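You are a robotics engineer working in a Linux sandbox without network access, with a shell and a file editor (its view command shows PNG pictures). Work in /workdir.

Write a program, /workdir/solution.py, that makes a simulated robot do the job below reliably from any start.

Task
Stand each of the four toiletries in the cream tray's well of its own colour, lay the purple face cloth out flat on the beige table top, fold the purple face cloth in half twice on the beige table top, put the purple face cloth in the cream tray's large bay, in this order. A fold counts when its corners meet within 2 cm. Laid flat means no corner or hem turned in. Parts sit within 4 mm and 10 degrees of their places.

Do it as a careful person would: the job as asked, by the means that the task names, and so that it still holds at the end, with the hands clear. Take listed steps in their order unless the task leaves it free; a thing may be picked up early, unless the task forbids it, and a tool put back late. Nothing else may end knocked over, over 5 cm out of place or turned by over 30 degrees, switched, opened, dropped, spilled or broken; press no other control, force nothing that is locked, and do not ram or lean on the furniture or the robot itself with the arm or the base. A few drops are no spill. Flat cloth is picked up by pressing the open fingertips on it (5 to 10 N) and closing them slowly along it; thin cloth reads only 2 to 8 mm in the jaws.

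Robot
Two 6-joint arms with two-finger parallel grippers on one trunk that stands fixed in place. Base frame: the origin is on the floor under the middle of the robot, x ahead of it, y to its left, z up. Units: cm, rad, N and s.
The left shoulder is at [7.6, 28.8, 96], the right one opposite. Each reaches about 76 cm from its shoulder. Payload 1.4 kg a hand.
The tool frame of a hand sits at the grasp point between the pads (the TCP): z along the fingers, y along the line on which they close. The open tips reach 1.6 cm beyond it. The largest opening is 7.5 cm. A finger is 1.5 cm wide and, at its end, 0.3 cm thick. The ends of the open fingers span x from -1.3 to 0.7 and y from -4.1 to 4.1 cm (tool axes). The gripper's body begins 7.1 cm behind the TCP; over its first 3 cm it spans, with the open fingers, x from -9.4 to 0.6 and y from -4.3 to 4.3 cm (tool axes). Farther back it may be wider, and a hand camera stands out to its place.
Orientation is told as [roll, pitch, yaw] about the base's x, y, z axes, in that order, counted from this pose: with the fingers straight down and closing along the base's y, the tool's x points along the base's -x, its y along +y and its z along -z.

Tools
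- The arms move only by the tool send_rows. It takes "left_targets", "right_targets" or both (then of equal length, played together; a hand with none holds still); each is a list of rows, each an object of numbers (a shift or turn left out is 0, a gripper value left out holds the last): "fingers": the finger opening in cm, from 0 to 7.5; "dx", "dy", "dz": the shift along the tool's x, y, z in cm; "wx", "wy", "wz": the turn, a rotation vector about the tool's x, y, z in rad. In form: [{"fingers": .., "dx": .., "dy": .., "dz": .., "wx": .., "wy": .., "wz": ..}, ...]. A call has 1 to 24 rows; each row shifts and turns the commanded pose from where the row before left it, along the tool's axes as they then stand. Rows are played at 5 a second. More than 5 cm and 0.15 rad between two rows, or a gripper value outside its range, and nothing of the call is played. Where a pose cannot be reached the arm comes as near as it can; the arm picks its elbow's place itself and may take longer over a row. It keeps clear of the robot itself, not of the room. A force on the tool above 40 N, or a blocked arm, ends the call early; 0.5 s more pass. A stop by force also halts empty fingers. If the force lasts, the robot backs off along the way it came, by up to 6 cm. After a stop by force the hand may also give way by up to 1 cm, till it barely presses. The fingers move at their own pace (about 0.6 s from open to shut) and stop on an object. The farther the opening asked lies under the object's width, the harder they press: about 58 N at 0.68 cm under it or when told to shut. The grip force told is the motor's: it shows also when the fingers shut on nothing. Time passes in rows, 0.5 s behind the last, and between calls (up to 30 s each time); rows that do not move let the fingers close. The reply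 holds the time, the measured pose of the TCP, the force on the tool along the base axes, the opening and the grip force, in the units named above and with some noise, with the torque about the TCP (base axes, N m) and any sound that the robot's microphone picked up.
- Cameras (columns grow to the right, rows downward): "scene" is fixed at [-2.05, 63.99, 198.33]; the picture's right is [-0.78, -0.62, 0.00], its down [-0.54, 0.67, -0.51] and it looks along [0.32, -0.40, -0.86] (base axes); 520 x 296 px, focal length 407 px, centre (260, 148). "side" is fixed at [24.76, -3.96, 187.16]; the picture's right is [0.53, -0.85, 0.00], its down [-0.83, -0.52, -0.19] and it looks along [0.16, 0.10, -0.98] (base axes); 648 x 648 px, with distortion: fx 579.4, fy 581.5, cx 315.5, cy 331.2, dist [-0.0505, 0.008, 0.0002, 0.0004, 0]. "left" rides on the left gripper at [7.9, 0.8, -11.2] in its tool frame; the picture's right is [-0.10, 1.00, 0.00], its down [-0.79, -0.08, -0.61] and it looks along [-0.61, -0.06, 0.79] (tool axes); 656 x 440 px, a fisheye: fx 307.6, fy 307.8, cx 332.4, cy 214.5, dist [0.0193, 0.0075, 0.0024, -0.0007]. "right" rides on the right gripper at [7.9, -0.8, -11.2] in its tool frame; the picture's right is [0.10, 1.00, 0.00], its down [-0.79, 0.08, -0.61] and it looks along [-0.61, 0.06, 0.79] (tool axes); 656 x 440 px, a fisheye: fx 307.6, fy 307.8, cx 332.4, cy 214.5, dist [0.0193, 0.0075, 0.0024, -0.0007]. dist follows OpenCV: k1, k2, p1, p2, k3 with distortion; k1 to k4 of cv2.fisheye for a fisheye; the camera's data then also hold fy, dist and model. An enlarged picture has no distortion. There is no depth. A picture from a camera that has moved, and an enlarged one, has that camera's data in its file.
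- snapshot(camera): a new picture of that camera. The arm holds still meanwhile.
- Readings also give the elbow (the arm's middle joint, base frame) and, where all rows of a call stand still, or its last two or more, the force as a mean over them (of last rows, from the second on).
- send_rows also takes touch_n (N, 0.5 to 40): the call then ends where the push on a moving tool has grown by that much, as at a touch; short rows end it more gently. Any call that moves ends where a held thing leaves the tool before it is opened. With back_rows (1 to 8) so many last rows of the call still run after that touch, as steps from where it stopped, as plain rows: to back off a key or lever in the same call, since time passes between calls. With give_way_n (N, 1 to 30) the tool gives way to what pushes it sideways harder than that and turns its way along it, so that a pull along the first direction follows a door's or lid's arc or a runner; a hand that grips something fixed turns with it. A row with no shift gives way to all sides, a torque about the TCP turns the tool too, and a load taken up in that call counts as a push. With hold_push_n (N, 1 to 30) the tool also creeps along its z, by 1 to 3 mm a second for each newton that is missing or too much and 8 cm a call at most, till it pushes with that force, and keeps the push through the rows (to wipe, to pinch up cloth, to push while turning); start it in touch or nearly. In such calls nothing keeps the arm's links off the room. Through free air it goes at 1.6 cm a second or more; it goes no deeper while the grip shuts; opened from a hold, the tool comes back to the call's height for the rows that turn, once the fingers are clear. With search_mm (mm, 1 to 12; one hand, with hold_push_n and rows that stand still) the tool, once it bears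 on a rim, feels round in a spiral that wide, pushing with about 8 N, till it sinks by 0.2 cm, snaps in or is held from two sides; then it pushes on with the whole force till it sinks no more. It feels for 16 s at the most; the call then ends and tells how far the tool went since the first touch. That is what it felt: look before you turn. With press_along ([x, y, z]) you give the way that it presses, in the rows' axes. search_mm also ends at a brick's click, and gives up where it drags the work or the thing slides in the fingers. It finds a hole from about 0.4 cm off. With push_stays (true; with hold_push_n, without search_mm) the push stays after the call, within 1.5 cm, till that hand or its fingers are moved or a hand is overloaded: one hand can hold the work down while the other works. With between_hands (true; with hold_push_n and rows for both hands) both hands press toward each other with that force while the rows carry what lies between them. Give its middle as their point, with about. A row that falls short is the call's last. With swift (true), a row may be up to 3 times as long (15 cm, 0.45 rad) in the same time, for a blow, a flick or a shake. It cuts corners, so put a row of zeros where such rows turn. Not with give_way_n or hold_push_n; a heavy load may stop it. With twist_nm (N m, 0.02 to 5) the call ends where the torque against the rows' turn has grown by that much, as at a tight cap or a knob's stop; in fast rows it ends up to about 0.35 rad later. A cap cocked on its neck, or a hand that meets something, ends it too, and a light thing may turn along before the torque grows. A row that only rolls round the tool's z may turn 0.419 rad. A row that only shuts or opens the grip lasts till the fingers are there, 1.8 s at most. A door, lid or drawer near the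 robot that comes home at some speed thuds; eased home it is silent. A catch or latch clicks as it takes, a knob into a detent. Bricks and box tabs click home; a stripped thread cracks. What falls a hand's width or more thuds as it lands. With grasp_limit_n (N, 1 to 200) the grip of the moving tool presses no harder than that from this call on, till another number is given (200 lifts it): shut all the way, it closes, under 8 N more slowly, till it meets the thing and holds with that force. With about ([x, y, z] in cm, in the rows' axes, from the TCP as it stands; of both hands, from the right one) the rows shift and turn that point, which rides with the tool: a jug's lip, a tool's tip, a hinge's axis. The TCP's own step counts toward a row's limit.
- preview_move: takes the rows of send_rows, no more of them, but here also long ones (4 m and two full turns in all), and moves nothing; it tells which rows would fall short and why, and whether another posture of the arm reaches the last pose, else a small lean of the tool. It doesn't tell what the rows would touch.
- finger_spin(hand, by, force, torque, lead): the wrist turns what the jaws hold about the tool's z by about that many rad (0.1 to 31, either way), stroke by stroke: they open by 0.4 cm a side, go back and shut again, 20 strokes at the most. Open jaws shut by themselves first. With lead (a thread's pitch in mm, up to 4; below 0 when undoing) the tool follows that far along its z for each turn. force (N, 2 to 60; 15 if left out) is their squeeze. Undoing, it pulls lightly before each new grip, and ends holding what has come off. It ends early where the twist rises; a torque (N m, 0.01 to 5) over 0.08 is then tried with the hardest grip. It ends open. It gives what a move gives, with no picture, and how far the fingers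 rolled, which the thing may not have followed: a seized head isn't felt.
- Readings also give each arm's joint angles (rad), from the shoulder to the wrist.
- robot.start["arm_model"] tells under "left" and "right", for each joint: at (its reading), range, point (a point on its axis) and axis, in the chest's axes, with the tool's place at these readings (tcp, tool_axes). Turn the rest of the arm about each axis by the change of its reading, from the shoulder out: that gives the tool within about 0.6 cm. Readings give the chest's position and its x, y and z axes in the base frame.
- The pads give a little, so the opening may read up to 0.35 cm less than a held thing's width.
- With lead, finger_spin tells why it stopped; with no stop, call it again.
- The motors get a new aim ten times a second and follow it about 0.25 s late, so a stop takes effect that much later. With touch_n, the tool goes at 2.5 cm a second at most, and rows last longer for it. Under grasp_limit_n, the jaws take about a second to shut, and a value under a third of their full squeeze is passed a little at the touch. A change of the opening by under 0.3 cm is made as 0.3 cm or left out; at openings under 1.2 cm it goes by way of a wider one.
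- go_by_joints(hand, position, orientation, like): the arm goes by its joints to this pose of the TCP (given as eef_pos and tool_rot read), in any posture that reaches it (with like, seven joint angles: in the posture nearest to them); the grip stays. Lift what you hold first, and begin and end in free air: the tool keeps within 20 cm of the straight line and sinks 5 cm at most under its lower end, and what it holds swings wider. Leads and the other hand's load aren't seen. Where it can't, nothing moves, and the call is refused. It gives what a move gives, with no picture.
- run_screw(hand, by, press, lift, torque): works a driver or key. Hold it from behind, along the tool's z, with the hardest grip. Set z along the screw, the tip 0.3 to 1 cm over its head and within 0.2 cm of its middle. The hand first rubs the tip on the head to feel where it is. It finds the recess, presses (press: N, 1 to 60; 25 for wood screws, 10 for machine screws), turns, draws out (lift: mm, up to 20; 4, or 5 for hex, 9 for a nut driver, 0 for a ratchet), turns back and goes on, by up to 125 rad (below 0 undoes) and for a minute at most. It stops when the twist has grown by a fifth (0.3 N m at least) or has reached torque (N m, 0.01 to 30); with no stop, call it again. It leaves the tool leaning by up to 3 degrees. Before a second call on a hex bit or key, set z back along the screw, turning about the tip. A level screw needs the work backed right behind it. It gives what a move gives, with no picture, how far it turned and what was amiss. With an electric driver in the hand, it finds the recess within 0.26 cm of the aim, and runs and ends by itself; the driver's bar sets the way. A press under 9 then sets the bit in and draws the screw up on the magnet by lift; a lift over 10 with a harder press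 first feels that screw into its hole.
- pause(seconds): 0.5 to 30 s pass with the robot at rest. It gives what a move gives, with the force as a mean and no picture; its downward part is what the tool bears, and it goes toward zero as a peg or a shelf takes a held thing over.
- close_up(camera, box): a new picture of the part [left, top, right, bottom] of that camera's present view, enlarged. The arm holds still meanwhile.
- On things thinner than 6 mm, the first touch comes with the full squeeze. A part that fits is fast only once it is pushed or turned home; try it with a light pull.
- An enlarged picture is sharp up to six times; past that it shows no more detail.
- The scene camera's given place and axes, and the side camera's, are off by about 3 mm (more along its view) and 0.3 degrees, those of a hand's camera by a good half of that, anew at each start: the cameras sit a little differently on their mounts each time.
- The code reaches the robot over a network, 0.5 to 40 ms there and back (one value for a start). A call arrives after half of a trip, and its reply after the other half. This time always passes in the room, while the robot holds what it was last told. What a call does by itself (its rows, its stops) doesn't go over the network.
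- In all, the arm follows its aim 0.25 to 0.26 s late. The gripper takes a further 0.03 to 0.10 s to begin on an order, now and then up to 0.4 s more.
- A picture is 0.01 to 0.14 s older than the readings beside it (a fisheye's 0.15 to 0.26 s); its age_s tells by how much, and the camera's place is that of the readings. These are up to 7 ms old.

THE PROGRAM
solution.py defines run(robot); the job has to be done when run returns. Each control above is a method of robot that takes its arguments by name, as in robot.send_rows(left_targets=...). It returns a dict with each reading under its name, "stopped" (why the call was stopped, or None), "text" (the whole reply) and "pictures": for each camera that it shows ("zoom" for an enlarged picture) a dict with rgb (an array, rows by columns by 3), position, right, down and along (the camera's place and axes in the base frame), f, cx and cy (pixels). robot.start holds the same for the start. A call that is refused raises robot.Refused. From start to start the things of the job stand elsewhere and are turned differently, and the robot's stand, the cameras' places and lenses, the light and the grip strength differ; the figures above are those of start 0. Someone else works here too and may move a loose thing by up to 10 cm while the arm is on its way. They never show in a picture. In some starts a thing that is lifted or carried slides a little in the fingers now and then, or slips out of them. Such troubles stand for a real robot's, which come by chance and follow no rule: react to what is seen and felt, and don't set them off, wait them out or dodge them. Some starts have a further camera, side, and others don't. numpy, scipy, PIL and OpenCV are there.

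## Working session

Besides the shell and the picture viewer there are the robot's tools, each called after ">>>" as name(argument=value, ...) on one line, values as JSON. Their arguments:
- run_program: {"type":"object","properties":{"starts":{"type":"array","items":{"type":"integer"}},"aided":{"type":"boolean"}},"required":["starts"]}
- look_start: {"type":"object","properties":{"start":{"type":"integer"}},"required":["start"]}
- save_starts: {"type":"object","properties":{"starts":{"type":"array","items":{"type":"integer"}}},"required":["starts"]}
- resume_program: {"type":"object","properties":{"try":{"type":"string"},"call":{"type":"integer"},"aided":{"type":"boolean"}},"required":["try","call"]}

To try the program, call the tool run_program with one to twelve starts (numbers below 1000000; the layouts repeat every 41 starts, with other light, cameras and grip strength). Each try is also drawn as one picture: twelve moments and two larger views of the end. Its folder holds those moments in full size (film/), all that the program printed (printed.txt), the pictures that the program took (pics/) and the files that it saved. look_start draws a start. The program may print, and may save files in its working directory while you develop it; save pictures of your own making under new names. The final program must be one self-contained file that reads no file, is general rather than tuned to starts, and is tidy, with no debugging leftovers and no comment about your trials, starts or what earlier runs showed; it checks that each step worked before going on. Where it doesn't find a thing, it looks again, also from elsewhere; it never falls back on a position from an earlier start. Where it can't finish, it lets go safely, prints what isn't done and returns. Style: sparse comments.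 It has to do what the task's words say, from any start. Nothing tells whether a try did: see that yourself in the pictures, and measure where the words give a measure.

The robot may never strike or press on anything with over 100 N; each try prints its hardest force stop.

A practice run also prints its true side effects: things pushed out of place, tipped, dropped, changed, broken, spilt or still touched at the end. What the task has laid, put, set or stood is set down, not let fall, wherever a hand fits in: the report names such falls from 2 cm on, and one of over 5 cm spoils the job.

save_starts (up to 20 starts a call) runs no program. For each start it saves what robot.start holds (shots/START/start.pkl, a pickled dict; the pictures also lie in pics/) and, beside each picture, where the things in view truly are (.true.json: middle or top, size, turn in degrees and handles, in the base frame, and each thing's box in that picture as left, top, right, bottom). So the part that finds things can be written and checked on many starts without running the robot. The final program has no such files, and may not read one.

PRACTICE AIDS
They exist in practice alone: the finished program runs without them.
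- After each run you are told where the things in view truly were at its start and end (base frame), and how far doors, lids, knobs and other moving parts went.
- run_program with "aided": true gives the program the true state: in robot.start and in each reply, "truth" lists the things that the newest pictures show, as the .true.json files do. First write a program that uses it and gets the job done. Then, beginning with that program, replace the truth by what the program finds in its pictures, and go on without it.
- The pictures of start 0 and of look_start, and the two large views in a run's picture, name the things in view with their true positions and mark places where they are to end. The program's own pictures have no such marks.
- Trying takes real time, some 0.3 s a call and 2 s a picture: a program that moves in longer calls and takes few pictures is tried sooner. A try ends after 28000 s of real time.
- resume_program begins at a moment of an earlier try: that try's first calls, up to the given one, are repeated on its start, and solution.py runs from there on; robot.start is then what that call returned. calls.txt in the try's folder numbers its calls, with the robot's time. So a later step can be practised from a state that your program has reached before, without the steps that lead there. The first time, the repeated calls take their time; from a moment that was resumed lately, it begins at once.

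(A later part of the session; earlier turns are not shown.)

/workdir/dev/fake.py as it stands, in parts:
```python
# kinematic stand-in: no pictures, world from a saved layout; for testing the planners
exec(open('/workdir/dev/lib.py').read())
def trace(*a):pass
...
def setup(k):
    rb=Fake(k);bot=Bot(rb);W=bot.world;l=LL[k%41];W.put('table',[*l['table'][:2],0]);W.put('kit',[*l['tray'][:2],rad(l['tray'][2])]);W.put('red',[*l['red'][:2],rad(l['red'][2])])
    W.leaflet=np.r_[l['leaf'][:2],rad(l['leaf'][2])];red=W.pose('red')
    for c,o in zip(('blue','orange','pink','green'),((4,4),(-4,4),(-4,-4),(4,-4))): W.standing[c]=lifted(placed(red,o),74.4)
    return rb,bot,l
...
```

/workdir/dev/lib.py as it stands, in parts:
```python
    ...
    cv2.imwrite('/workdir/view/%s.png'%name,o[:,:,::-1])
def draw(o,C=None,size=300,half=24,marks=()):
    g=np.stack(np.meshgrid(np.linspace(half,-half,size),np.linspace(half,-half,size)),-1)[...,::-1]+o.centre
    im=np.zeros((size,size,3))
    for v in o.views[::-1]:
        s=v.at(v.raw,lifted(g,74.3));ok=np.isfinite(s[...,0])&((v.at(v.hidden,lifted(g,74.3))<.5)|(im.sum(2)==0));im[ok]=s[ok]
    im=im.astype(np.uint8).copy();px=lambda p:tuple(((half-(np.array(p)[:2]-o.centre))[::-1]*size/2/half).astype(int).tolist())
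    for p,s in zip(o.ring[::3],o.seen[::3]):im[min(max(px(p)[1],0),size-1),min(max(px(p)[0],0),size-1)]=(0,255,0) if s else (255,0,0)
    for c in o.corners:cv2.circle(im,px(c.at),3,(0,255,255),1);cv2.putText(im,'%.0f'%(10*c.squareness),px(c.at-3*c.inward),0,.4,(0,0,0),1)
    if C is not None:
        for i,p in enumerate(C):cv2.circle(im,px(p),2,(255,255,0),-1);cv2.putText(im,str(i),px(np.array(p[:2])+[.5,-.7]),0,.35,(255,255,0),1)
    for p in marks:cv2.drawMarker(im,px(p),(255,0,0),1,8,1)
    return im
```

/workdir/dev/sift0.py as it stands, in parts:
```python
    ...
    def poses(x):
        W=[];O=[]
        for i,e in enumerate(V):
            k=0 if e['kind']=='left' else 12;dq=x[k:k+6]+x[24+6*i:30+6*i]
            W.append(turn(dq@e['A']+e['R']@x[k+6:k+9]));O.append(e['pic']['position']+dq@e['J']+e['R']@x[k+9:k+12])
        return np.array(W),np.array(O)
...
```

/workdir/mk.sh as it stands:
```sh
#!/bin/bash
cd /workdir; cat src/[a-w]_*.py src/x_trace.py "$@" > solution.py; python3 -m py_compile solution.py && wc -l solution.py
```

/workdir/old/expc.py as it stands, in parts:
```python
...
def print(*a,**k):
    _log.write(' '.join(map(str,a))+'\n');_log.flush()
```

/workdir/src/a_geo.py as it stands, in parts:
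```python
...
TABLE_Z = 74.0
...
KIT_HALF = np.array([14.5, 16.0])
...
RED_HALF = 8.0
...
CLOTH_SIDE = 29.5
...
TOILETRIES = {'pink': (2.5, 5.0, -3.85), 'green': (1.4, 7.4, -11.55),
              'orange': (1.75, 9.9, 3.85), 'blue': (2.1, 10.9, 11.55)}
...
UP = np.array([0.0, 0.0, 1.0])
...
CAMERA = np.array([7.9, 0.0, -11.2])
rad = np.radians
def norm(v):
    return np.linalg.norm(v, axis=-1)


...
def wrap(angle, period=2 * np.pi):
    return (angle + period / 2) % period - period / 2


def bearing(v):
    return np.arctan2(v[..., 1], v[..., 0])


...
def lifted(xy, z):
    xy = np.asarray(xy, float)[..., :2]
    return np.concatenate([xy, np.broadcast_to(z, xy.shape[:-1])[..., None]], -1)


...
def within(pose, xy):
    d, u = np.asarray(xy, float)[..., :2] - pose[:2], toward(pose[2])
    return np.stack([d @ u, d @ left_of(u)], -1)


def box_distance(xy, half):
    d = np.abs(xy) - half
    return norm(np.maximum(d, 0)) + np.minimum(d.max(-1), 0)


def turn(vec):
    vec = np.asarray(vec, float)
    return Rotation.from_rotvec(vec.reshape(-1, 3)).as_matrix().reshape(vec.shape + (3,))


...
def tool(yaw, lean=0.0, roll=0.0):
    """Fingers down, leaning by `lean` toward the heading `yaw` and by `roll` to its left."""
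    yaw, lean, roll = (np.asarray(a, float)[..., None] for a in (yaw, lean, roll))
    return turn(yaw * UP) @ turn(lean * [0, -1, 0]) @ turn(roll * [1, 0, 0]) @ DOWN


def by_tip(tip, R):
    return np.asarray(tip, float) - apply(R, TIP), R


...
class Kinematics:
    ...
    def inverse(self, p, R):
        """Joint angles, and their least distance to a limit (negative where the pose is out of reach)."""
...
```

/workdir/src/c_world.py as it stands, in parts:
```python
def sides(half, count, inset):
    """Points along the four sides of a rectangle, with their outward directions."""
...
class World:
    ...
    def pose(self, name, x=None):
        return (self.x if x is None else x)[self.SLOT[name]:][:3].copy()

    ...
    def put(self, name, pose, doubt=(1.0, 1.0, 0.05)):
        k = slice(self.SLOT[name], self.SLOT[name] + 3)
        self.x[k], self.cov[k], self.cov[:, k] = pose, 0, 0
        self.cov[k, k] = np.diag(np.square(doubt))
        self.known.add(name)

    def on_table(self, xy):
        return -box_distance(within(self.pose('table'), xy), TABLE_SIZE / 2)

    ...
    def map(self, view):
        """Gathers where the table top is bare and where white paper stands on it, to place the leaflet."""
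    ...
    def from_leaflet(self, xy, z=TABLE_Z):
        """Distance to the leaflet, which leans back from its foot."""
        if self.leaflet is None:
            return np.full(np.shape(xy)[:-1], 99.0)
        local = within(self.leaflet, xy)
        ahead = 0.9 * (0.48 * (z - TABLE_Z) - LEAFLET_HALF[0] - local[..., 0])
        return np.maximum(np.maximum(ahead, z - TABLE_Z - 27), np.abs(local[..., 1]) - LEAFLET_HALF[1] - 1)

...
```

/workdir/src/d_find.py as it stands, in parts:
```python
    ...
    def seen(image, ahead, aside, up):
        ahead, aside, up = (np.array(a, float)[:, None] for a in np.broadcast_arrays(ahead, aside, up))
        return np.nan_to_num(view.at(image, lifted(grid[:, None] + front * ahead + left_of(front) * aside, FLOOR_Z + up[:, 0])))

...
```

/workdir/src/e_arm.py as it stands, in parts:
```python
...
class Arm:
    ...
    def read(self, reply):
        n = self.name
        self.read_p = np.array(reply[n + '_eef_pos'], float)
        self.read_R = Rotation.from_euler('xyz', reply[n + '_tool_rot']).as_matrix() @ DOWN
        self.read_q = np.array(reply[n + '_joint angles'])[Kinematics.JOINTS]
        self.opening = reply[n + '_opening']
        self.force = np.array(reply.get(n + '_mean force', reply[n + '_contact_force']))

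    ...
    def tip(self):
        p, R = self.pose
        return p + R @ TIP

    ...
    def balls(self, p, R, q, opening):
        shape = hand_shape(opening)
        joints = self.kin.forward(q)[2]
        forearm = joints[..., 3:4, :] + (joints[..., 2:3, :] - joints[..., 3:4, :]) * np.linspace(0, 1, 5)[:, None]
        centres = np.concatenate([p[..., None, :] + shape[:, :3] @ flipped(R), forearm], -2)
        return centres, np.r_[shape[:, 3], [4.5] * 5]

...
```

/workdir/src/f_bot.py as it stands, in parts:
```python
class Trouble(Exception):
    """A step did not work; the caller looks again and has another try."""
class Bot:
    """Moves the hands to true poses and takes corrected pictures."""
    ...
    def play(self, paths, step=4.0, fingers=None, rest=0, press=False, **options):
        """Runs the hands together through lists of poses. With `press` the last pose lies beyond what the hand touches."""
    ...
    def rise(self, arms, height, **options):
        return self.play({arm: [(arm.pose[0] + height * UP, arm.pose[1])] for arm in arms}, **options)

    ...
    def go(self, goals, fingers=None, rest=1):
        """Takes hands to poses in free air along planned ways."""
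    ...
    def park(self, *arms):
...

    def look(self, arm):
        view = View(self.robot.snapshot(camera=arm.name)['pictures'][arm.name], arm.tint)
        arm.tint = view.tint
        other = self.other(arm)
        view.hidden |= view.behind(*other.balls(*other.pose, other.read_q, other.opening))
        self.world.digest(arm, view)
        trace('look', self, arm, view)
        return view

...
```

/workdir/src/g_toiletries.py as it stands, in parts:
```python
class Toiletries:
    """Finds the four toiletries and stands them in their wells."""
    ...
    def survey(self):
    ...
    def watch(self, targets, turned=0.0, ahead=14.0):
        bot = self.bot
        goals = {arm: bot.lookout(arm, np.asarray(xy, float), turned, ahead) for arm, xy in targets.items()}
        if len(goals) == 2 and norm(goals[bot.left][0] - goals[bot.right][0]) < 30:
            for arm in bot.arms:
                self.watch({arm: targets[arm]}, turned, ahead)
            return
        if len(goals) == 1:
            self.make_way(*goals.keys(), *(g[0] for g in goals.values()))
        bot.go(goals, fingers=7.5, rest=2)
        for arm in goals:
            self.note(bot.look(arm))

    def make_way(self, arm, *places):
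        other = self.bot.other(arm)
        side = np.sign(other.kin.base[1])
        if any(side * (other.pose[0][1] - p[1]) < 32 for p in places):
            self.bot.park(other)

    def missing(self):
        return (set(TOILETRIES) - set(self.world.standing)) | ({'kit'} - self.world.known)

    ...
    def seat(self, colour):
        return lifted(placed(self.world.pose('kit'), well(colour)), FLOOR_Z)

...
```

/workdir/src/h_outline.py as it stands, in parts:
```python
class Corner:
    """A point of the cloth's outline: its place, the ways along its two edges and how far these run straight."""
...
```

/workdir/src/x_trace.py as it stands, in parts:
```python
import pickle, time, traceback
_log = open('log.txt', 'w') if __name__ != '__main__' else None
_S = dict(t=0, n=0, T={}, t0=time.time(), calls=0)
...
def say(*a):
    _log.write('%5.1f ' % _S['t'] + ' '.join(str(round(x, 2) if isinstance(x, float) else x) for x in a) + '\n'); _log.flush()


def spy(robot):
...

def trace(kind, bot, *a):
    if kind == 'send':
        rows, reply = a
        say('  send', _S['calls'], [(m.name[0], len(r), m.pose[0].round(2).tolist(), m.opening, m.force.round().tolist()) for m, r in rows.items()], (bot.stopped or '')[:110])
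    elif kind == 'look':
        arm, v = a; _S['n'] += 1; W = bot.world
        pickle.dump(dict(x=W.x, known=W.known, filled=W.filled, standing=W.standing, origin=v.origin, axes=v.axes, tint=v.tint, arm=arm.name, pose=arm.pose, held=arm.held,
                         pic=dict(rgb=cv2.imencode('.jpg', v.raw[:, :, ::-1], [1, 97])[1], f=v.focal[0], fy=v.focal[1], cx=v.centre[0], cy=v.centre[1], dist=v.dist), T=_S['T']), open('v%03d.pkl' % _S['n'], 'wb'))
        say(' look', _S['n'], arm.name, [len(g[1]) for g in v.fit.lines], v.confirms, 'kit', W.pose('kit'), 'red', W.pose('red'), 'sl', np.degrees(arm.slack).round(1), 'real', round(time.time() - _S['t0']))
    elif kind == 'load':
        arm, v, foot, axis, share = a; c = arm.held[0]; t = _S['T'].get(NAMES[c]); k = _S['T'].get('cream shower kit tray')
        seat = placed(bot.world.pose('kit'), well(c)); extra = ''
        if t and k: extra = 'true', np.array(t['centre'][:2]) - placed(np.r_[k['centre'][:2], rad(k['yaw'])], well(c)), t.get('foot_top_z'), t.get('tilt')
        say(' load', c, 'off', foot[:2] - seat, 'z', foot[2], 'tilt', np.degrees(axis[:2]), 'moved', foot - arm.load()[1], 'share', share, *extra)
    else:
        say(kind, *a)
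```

```bash
cd /workdir && cat > src/i_hands.py <<'E'


def aimed(heading, lean, yaw):
    """Fingers leaning toward `heading`, and turned about themselves to face `yaw`."""
    return tool(heading, lean) @ turn(np.asarray(heading - yaw)[..., None] * UP)


class ClothHands:
    """Looks at the cloth, pinches it, carries it and lets it go."""
    OPEN = 3.5

    def __init__(self, bot):
        self.bot, self.world = bot, bot.world

    def viewpoint(self, arm, centre, aside):
        """(cost, pose) from which this hand's camera takes in the cloth about `centre`."""
        side = np.sign(arm.kin.base[1])
        back, shift, yaw, lean = (a.ravel() for a in np.meshgrid([22, 18, 27, 33], np.array([0, 6, 13, -6]), rad([0, 20, 40, -15]), rad([20, 30])))
        yaw = -side * (yaw + 0.012 * aside)
        R = tool(yaw, lean)
        eye = centre + np.c_[-back, side * (aside + shift)]
        p = lifted(eye, 101.0) - (R @ CAMERA) * [1, 1, 0]
        cost = np.abs(back - 22 - 25 * (lean - 0.35)) / 10 + np.abs(shift) / 10 + np.abs(yaw - bearing(centre - eye) * 0.4) + lean
        cost[(arm.room(p, R, self.OPEN, elbow=0.7) < 2) | (norm(p[:, :2] - arm.kin.base) < 17)] = np.inf
        return cost.min(), (p[cost.argmin()], R[cost.argmin()])

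    def observe(self, centre):
        """The cloth's whole outline, looked for about `centre`."""
        bot, views = self.bot, []
        for aside in (17, 22, 14):
            options = {arm: self.viewpoint(arm, centre, aside) for arm in bot.arms}
            if max(cost for cost, _ in options.values()) > 2.2:
                arm = min(bot.arms, key=lambda a: norm(centre - a.kin.base))
                options = {arm: self.viewpoint(arm, centre, 14 - aside)}
                if not np.isfinite(options[arm][0]):
                    break
                bot.make_way(arm, options[arm][1][0])
            bot.go({arm: pose for arm, (_, pose) in options.items()}, fingers=7.5, rest=2)
            views += [bot.look(arm) for arm in options]
            outline = Outline(views, centre)
            if not outline.found:
                break
            trace('outline', bot, outline)
            if outline.seen.mean() > 0.93 or len(views) > 2:
                return outline
            centre = outline.centre
        raise Trouble('the cloth is not where it was')

    def pinch_axes(self, arm, xy, yaw=None):
        """(cost, tool axes) for a pinch at `xy` with both fingertips level, facing `yaw` or the reverse if possible."""
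        heading = arm.heading(xy)
        wanted = heading if yaw is None else heading + wrap(yaw - heading, np.pi)
        yaws, leans = (a.ravel() for a in np.meshgrid(wanted + rad([0, -12, 12, -25, 25, -45, 45, -70, 70]), rad(np.arange(0, 41, 5))))
        R = tool(yaws, leans)
        gap = np.min([arm.room(*by_tip(lifted(xy, z), R), self.OPEN, elbow=elbow) for z, elbow in ((74.5, 1.0), (81, 0.8))], 0)
        cost = np.where(gap > 0.1, np.abs(yaws - wanted) + leans + 0.5 / (np.clip(gap, 0.1, 1.5) + 0.3) - 0.28, np.inf)
        return cost.min(), R[cost.argmin()]

    def apart(self, poses):
        """The clearance between the two hands at these poses."""
        (a, ra), (b, rb) = (arm.balls(p, R, arm.kin.inverse(p, R)[0], self.OPEN) for arm, (p, R) in poses.items())
        return (norm(a[:, None] - b) - ra[:, None] - rb).min()

    def hover(self, spots):
        """Takes the hands over their spots, {arm: (xy, tool axes)}, and gives their views."""
        bot = self.bot
        goals = {arm: by_tip(lifted(xy, 81.0), R) for arm, (xy, R) in spots.items()}
        if len(goals) == 1:
            bot.make_way(*goals.keys(), *(g[0] for g in goals.values()))
        bot.go(goals, fingers=7.5, rest=2)
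        return {arm: bot.look(arm) for arm in goals}

    def close_on(self, spots, opening=OPEN, depth=1.7):
        """Presses the open fingertips on the cloth and shuts them. Gives the hands that caught nothing."""
        bot = self.bot
        bot.play({arm: [by_tip(lifted(xy, 77.0), R)] for arm, (xy, R) in spots.items()}, step=2.5, fingers=opening, rest=1)
        bot.play({arm: [by_tip(lifted(xy, z), R) for z in (75.2, TABLE_Z - depth)] for arm, (xy, R) in spots.items()}, step=1.5, rest=1, press=True)
        bot.grip(spots, 0.0)
        trace('pinch', bot, spots)
        return [arm for arm in spots if arm.opening < 0.08]

    def pinch(self, corners, inset=2.0):
        """Pinches the cloth at its corners, {arm: (corner, tool axes)}. Gives the corners as they were last seen."""
        bot, todo, corners = self.bot, list(corners), dict(corners)
        for attempt in range(4):
            spots = {arm: (corners[arm][0].at + inset * corners[arm][0].inward, corners[arm][1]) for arm in todo}
            if attempt:
                bot.play({arm: [by_tip(lifted(xy, 81.0), R)] for arm, (xy, R) in spots.items()}, fingers=7.5, rest=2)
            views = {arm: bot.look(arm) for arm in todo} if attempt else self.hover(spots)
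            for arm, view in views.items():
                old, R = corners[arm]
                close = Outline([view], old.at, 16)
                corner = close.nearest(old.at, 3.0) if close.found else None
                trace('close', bot, arm, close, old, corner)
                if corner is None and not (close.found and norm(close.ring - old.at).min() < 1.5):
                    raise Trouble('the cloth has shifted')
                corners[arm] = corner or old, R
                spots[arm] = corners[arm][0].at + (inset + 0.4 * attempt) * corners[arm][0].inward, R
            todo = self.close_on(spots)
            if not todo:
                return {arm: corner for arm, (corner, _) in corners.items()}
        raise Trouble('the fingers catch no cloth')

    def carrying(self, arm, tip, yaw, lean=0.0):
        """The pose with the fingertips at `tip`, facing `yaw`, that leans the least beyond `lean`."""
        heading, leans = arm.heading(tip), np.arange(lean, 1.0, 0.03)
        p, R = by_tip(tip, aimed(heading, leans, heading + np.clip(wrap(yaw - heading), -1.85, 1.85)))
        q, margin = arm.kin.inverse(p, R)
        good = (margin > 0.1) & (q[:, 2] > (0.95 if tip[2] < 80 else 0.8))
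        if not good.any():
            raise Trouble(f'the {arm.name} hand does not reach that far')
        return p[good.argmax()], R[good.argmax()]

    def carry(self, ways, step=3.0, rest=0):
        """Moves hands that hold cloth through their poses, {arm: [pose, ...]}."""
        for _ in range(3):
            if self.bot.play(ways, step=step, rest=rest, press=True):
                break
            if 'held thing' not in self.bot.stopped or any(arm.opening < 0.08 for arm in ways):
                raise Trouble(f'stopped with the cloth: {self.bot.stopped}')
            done = min(np.argmin([norm(p - arm.pose[0]) for p, _ in way]) for arm, way in ways.items())
            ways = {arm: way[done:] for arm, way in ways.items()}
        if any(arm.opening < 0.08 for arm in ways):
            raise Trouble('the cloth has left the fingers')

    def release(self, arms):
        self.bot.grip(arms, self.OPEN)
        self.bot.play({arm: [(arm.pose[0] + 2 * UP, arm.pose[1]), self.carrying(arm, lifted(arm.tip, max(arm.tip[2] + 3, 83)), facing(arm.pose[1]))]
                       for arm in arms}, step=2.5)
E
cat > src/j_cloth.py <<'E'


class Cloth:
    """Lays the face cloth out flat, folds it twice and puts it in the bay."""

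    def __init__(self, bot, centre):
        self.bot, self.world, self.hands = bot, bot.world, ClothHands(bot)
        self.centre, self.place = centre, None
        self.held_at = np.zeros((0, 2))

    def best_place(self, red):
        """(room, middle) of the best place for the flat cloth, with the red tray at the pose `red`."""
        world, half = self.world, CLOTH_SIDE / 2
        middles = np.stack(np.mgrid[42.5:52:1.0, -20:22:0.5], -1).reshape(-1, 2)
        edge = middles[:, None] + sides([half, half], 13, 0)[0]
        gaps = [world.on_table(edge) - 0.5, world.from_leaflet(edge) - 0.5, box_distance(within(world.pose('kit'), edge), KIT_HALF)]
        if red is not None:
            gaps.append(box_distance(within(red, edge), RED_HALF))
        room = np.min(gaps, (0, 2))
        reach = np.max([norm(middles + [half - 1.3, np.sign(arm.kin.base[1]) * (half - 1.3)] - arm.kin.base) for arm in self.bot.arms], 0)
        score = np.minimum(room, 3.5) + 0.1 * np.minimum(room, 7) - 0.05 * reach - np.maximum(reach - 58, 0) - 0.1 * np.abs(middles[:, 0] - 44.5)
        return room[score.argmax()], middles[score.argmax()]

    def look(self):
        outline = self.hands.observe(self.centre)
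        self.centre = outline.centre
        return outline

    @staticmethod
    def is_flat(outline):
        corners, gaps = outline.box()
        lengths = norm(corners - np.roll(corners, 1, 0))
        trace('flat', None, lengths, gaps, outline.area / CLOTH_SIDE ** 2)
        return np.abs(lengths - CLOTH_SIDE).max() < 1.5 and gaps.max() < 0.9 and outline.area > 0.95 * CLOTH_SIDE ** 2

    def worth(self, corner):
        fresh = norm(self.held_at - corner.at).min(initial=9) > 4
        return corner.squareness * (1 if fresh else 0.7) + 0.25 * fresh * (corner.angle < 2.2)

    def pair_worth(self, a, b):
        """How likely the cloth is to hang flat when held at these two corners."""
        span = norm(a.at - b.at)
        straight = min(max((run for run, edge in zip(c.runs, c.edges) if edge @ (o.at - c.at) > 0.95 * span), default=0) for c, o in ((a, b), (b, a)))
        return self.worth(a) + self.worth(b) + 0.4 * min(straight / span, 1) - 0.15 * max(span - CLOTH_SIDE - 1.5, 0)

    def best_pair(self, outline):
        """The two corners to lift the cloth by, {arm: (corner, tool axes)}; None if it has to be drawn over first."""
        hands, left, right = self.hands, self.bot.left, self.bot.right
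        pairs = sorted(((self.pair_worth(a, b), a, b) for a, b in itertools.permutations(outline.corners, 2)
                        if a.at[1] > b.at[1] and norm(a.at - b.at) > 10), key=lambda p: -p[0])
        for worth, a, b in pairs:
            if worth < pairs[0][0] - 0.45:
                break
            spots = {arm: c.at + 2 * c.inward for arm, c in ((left, a), (right, b))}
            axes = {arm: hands.pinch_axes(arm, xy) for arm, xy in spots.items()}
            if all(np.isfinite(cost) for cost, _ in axes.values()):
                if hands.apart({arm: by_tip(lifted(spots[arm], 75), R) for arm, (_, R) in axes.items()}) > 2.0:
                    return {left: (a, axes[left][1]), right: (b, axes[right][1])}
        return None

    def draw_over(self, outline):
        """Drags the cloth by its best corner across its place, so that the rest of it trails within the other hand's reach."""
        hands, options = self.hands, []
        side = 1 if outline.centre[1] < self.place[1] else -1
        for corner in outline.corners:
            start = corner.at + 2 * corner.inward
            goal = np.array([np.clip(start[0], 33, 46), self.place[1] + side * 12])
            for arm in self.bot.arms:
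                cost, R = hands.pinch_axes(arm, start)
                if norm(goal - arm.kin.base) < 61 and norm(goal - start) > 6:
                    options.append((0.3 * cost - self.worth(corner) + 0.01 * start[0], corner, arm, R, goal))
        cost, corner, arm, R, goal = min(options, key=lambda o: o[0], default=[np.inf] * 5)
        if not np.isfinite(cost):
            raise Trouble('no corner of the cloth can be reached')
        self.bot.make_way(arm, corner.at, goal)
        hands.pinch({arm: (corner, R)})
        start, yaw = arm.tip[:2], facing(R)
        shares = np.linspace(0, 1, 6)
        hands.carry({arm: [hands.carrying(arm, lifted(start + (goal - start) * t, z), yaw + t * wrap(arm.heading(goal) - yaw))
                           for t, z in zip(shares, (76.5, 77.5, 77.5, 77.5, 77, 74.9))]})
        hands.release([arm])
        self.centre = (outline.centre + goal - start + goal) / 2
        self.held_at = np.zeros((0, 2))

    def spread(self, pair):
        """Lifts the cloth with both hands, draws it taut and lays it down while pulling it toward the robot."""
        bot, hands, arms = self.bot, self.hands, self.bot.arms
        hands.pinch(pair)
        line = bot.left.tip[:2] - bot.right.tip[:2]
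        span, near = norm(line), self.place[0] - CLOTH_SIDE / 2 + 1.2
        yaws = {arm: np.clip(facing(arm.pose[1]) + np.pi / 2 - bearing(line), -0.6, 0.6) for arm in arms}

        def at(x, z, span, lean=0.0):
            return {arm: hands.carrying(arm, [x, self.place[1] + np.sign(arm.kin.base[1]) * span / 2, z], yaws[arm], lean) for arm in arms}

        def through(*stops):
            return {arm: [stop[arm] for stop in stops] for arm in arms}

        middle = (bot.left.tip[0] + bot.right.tip[0]) / 2
        top = min(near + 30, 6 + math.sqrt(56 ** 2 - (17 + abs(self.place[1])) ** 2))
        first = {arm: hands.carrying(arm, arm.tip + 4 * UP, facing(arm.pose[1])) for arm in arms}
        hands.carry(through(first, at(max(min(middle, top), 36), 90, span - 1), at((min(middle, top) + top) / 2, 100, span - 1), at(top, 108, span - 1)), rest=1)
        lag = span - 1 - norm(bot.left.tip - bot.right.tip)
        for span in np.arange(span + 1, 43, 2.0):
            hands.carry(through(at(top, 108, span)), rest=1)
            taut = norm(bot.left.tip - bot.right.tip)
            trace('stretch', bot, span, taut, lag)
            if span - taut > 1.3:
                break
        stops = [(top + 1, 106), (top - 0.33 * (top - near), 90), (top - 0.7 * (top - near), 79.5), (near + 1, 76), (near, 74.9)]
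        hands.carry(through(*(at(x, z, taut + 0.2) for x, z in stops)), step=2.5, rest=1)
        self.held_at = np.array([arm.tip[:2] for arm in arms])
        hands.release(arms)
        self.centre = self.place

    def flatten(self):
        outline = self.look()
        if self.is_flat(outline):
            return outline
        pair = self.best_pair(outline)
        if pair is None:
            self.draw_over(outline)
        else:
            self.spread(pair)
        return None
E
python3 - <<'E'
s=open('src/a_geo.py').read()
s=s.replace('''def by_tip(''','''def facing(R):
    return bearing(R[..., 1]) - np.pi / 2


def by_tip(''')
open('src/a_geo.py','w').write(s)
s=open('src/g_toiletries.py').read()
i=s.index('    def make_way(');j=s.index('    def missing(')
s=s[:i]+s[j:];s=s.replace('self.make_way(','bot.make_way(')
open('src/g_toiletries.py','w').write(s)
s=open('src/f_bot.py').read()
s=s.replace('''    def look(self, arm):''','''    def make_way(self, arm, *places):
        other = self.other(arm)
        if any(np.sign(other.kin.base[1]) * (other.pose[0][1] - p[1]) < 32 for p in places):
            self.park(other)

    def look(self, arm):''')
open('src/f_bot.py','w').write(s)
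s=open('src/x_trace.py').read()
lib=open('dev/lib.py').read()
s=s.replace("def trace(kind",lib[lib.index('def draw('):]+'''

def corners():
    return np.array(_S['T']['purple face cloth']['own_corners']) if 'purple face cloth' in _S['T'] else None


def keep(im, tag):
    _S['k'] = _S.get('k', 0) + 1
    cv2.imwrite('c%02d_%s.png' % (_S['k'], tag), np.ascontiguousarray(im[:, :, ::-1]))
    return _S['k']


def trace(kind''',1)
s=s.replace("""    else:
        say(kind, *a)""","""    elif kind == 'outline':
        o = a[0]; k = keep(draw(o, corners()), 'o'); t = _S['T'].get('purple face cloth', {})
        pickle.dump(dict(ring=o.ring, seen=o.seen, T=t, views=list(range(_S['n'] - len(o.views) + 1, _S['n'] + 1)), centre=o.centre), open('o%02d.pkl' % k, 'wb'))
        say('OUTLINE', k, 'seen', o.seen.mean(), 'area', o.area / CLOTH_SIDE ** 2, 'open', t.get('lies_open'), t.get('own_corners'))
    elif kind == 'close':
        arm, o, old, c = a
        if o.found:
            o.centre = old.at; k = keep(draw(o, corners(), half=8, marks=[old.at]), 'n')
        say(' close', arm.name, _S.get('k'), 'shift', c and c.at - old.at, c and c.squareness, 'true', corners() is not None and norm(corners()[:, :2] - (c or old).at).min())
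    elif kind == 'pinch':
        say(' PINCH', [(m.name[0], m.opening, (m.tip - lifted(xy, 0)).round(1).tolist(), m.force.round().tolist(), round(math.degrees(facing(R))), round(math.degrees(math.acos(-R[2, 2])))) for m, (xy, R) in a[0].items()])
    else:
        say(kind, *a)""")
open('src/x_trace.py','w').write(s)
E
cat > src/y_flat.py <<'E'


def bottles(bot):
    job = Toiletries(bot)
    job.survey()
    say('found', job.world.standing, job.world.leaflet)
    for _ in range(12):
        if len(job.world.filled) == 4:
            break
        try:
            job.carry()
        except Trouble as e:
            say('TROUBLE', e); print('TROUBLE', e)
            for a in bot.arms:
                if a.held:
                    bot.world.filled.add(a.held[0]); a.held = None
            bot.rise([a for a in bot.arms if a.pose[0][2] < 88] or [bot.left], 5)
    return job


def run(robot):
    spy(robot)
    bot = Bot(robot)
    try:
        job = bottles(bot)
        cloth = Cloth(bot, np.median(job.cloth, 0))
        room, cloth.place = cloth.best_place(bot.world.pose('red'))
        say('PLACE', room, cloth.place, cloth.centre)
        for _ in range(7):
            try:
                if cloth.flatten():
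                    print('flat'); break
            except Trouble as e:
                say('TROUBLE', e); print('TROUBLE', e)
                cloth.hands.release(bot.arms)
        bot.park(*bot.arms)
    except Exception:
        print(traceback.format_exc()[-600:])
    print('filled', sorted(bot.world.filled), _S['t'], _S['calls'], round(time.time() - _S['t0']))
E
./mk.sh src/y_flat.py
cat > dev/fakecloth.py <<'E'
src=open('/workdir/dev/fake.py').read().split("if __name__")
exec(src[0])
class FO:
    found=True
    def __init__(s,P):
        P=np.array(P,float);s.ring=np.concatenate([np.linspace(a,b,int(norm(b-a)/.2),endpoint=False) for a,b in zip(P,np.roll(P,-1,0))]);s.seen=np.ones(len(s.ring),bool);s.centre=P.mean(0);s.area=cv2.contourArea(P.astype(np.float32))
        s.corners=[Corner(s.ring,s.seen,norm(s.ring-p).argmin(),.2) for p in P]
    nearest=Outline.nearest;box=Outline.box
def fsetup(k):
    rb,bot,l=setup(k);W=bot.world;job=Toiletries(bot)
    for c in TOILETRIES:W.standing[c]=job.seat(c);W.filled.add(c)
    bot.look=lambda a:None
    g0=bot.grip
    def grip(arms,o,rest=1):g0(arms,o or .3,rest)
    bot.grip=grip
    bot.play({bot.left:[(np.array([26,36,98.]),tool(0.))],bot.right:[(np.array([20,-30,98.]),tool(0.))]})
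    return rb,bot,l
if __name__=='__main__':
  for k in map(int,sys.argv[1:]) if sys.argv[1:] else range(41):
    rb,bot,l=fsetup(k);W=bot.world;C=np.array(l['cloth'])[:,:2];cl=Cloth(bot,C.mean(0));t0=time.time()
    room,cl.place=cl.best_place(W.pose('red'));out=['%.1f'%room]
    if room<2.5:
        red=np.r_[W.pose('red')[0],W.pose('table')[1]-61+5.5,0];W.put('red',red);room,cl.place=cl.best_place(red);out+=['%.1f'%room]
    p=cl.place
    for P in ([C[3],C[2],C[1],C[0]+[0,6]],np.array([[2,14],[-1,-14],[16,-14],[20,0]])+p,np.array([[-1,-1],[1,-1],[1,.8],[-.5,1]])*14.75+p):
        o=FO(P);Outline_=Outline
        Outline=lambda *a:o
        try:
            cl.centre=o.centre;cl.look();pair=cl.best_pair(o)
            if pair is None:cl.draw_over(o);out.append('draw')
            else:cl.spread(pair);out.append('spread')
        except Trouble as e:out.append('TROUBLE '+str(e))
        Outline=Outline_
    print(k,p,*out,round(rb.t),'%.0fs'%(time.time()-t0),flush=True)
E
python3 dev/fakecloth.py 2>&1 | tail -42
```

```text
1641 solution.py
0 [43.5 -7. ] -0.5 2.4 draw spread spread 85 2s
1 [42.5 21.5] 2.6 draw spread spread 82 3s
2 [44.5 -2.5] -3.3 2.2 draw spread spread 86 2s
3 [42.5 17.5] 3.4 spread spread spread 94 2s
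4 [44.5  0. ] 0.9 4.8 draw spread spread 84 2s
5 [44.5 -4. ] -2.0 0.8 draw spread spread 84 2s
6 [44.5  0. ] 5.5 draw spread spread 85 2s
7 [44.5  2.5] -3.0 2.2 spread spread spread 92 2s
8 [44.5  1.5] 1.6 6.2 draw spread spread 84 3s
9 [42.5 14. ] -3.4 3.8 TROUBLE no free way for the right hand spread spread 60 2s
10 [42.5 -0.5] 3.6 spread spread spread 92 2s
11 [44.5  2.5] 4.8 draw spread spread 85 2s
12 [42.5 12.5] 4.8 draw spread spread 82 2s
13 [44.5 -6. ] 3.0 draw spread spread 86 2s
14 [ 42.5 -10. ] -1.5 3.5 draw spread spread 85 2s
15 [42.5  4.5] 1.8 3.9 spread spread spread 91 2s
16 [42.5 18. ] 3.3 draw spread spread 83 3s
17 [42.5  8.5] 2.2 2.7 spread spread spread 94 2s
18 [44.5  3. ] 3.2 draw spread spread 83 2s
19 [42.5 13.5] 3.7 spread spread spread 94 2s
20 [43.5 11. ] 3.2 spread spread spread 92 2s
21 [42.5 14. ] -2.0 3.8 draw spread spread 83 2s
22 [44.5  5. ] -0.6 4.5 spread spread spread 91 2s
23 [42.5 14.5] 3.5 spread spread spread 91 2s
24 [42.5  2.5] 2.2 2.1 spread spread spread 95 2s
25 [44.5 -4.5] 1.3 4.8 draw spread spread 83 2s
26 [44.5 -5.5] -0.3 4.1 draw spread spread 86 2s
27 [42.5 13. ] 1.7 2.8 spread spread spread 91 2s
28 [44.5 -8. ] 4.8 draw spread spread 82 2s
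29 [42.5 13.5] 3.6 spread spread spread 90 2s
30 [44.5 -2.5] -1.9 2.2 spread spread spread 94 2s
31 [44.5  8.5] 4.1 spread spread spread 92 2s
32 [44.5  4.5] 3.0 spread spread spread 93 2s
33 [44.5  5.5] 3.4 spread spread spread 92 2s
34 [42.5 13.5] 3.7 TROUBLE no corner of the cloth can be reached spread spread 63 2s
35 [44.5  5. ] 5.7 TROUBLE no corner of the cloth can be reached spread spread 64 2s
36 [44.5 -6. ] 4.6 draw spread spread 83 2s
37 [42.5  7.5] 3.0 spread spread spread 92 2s
38 [44.5  0.5] 1.0 5.2 draw spread spread 84 2s
39 [42.5 12. ] 3.1 draw spread spread 82 3s
40 [43.5 -8.5] -2.4 1.2 draw spread spread 86 2s
```

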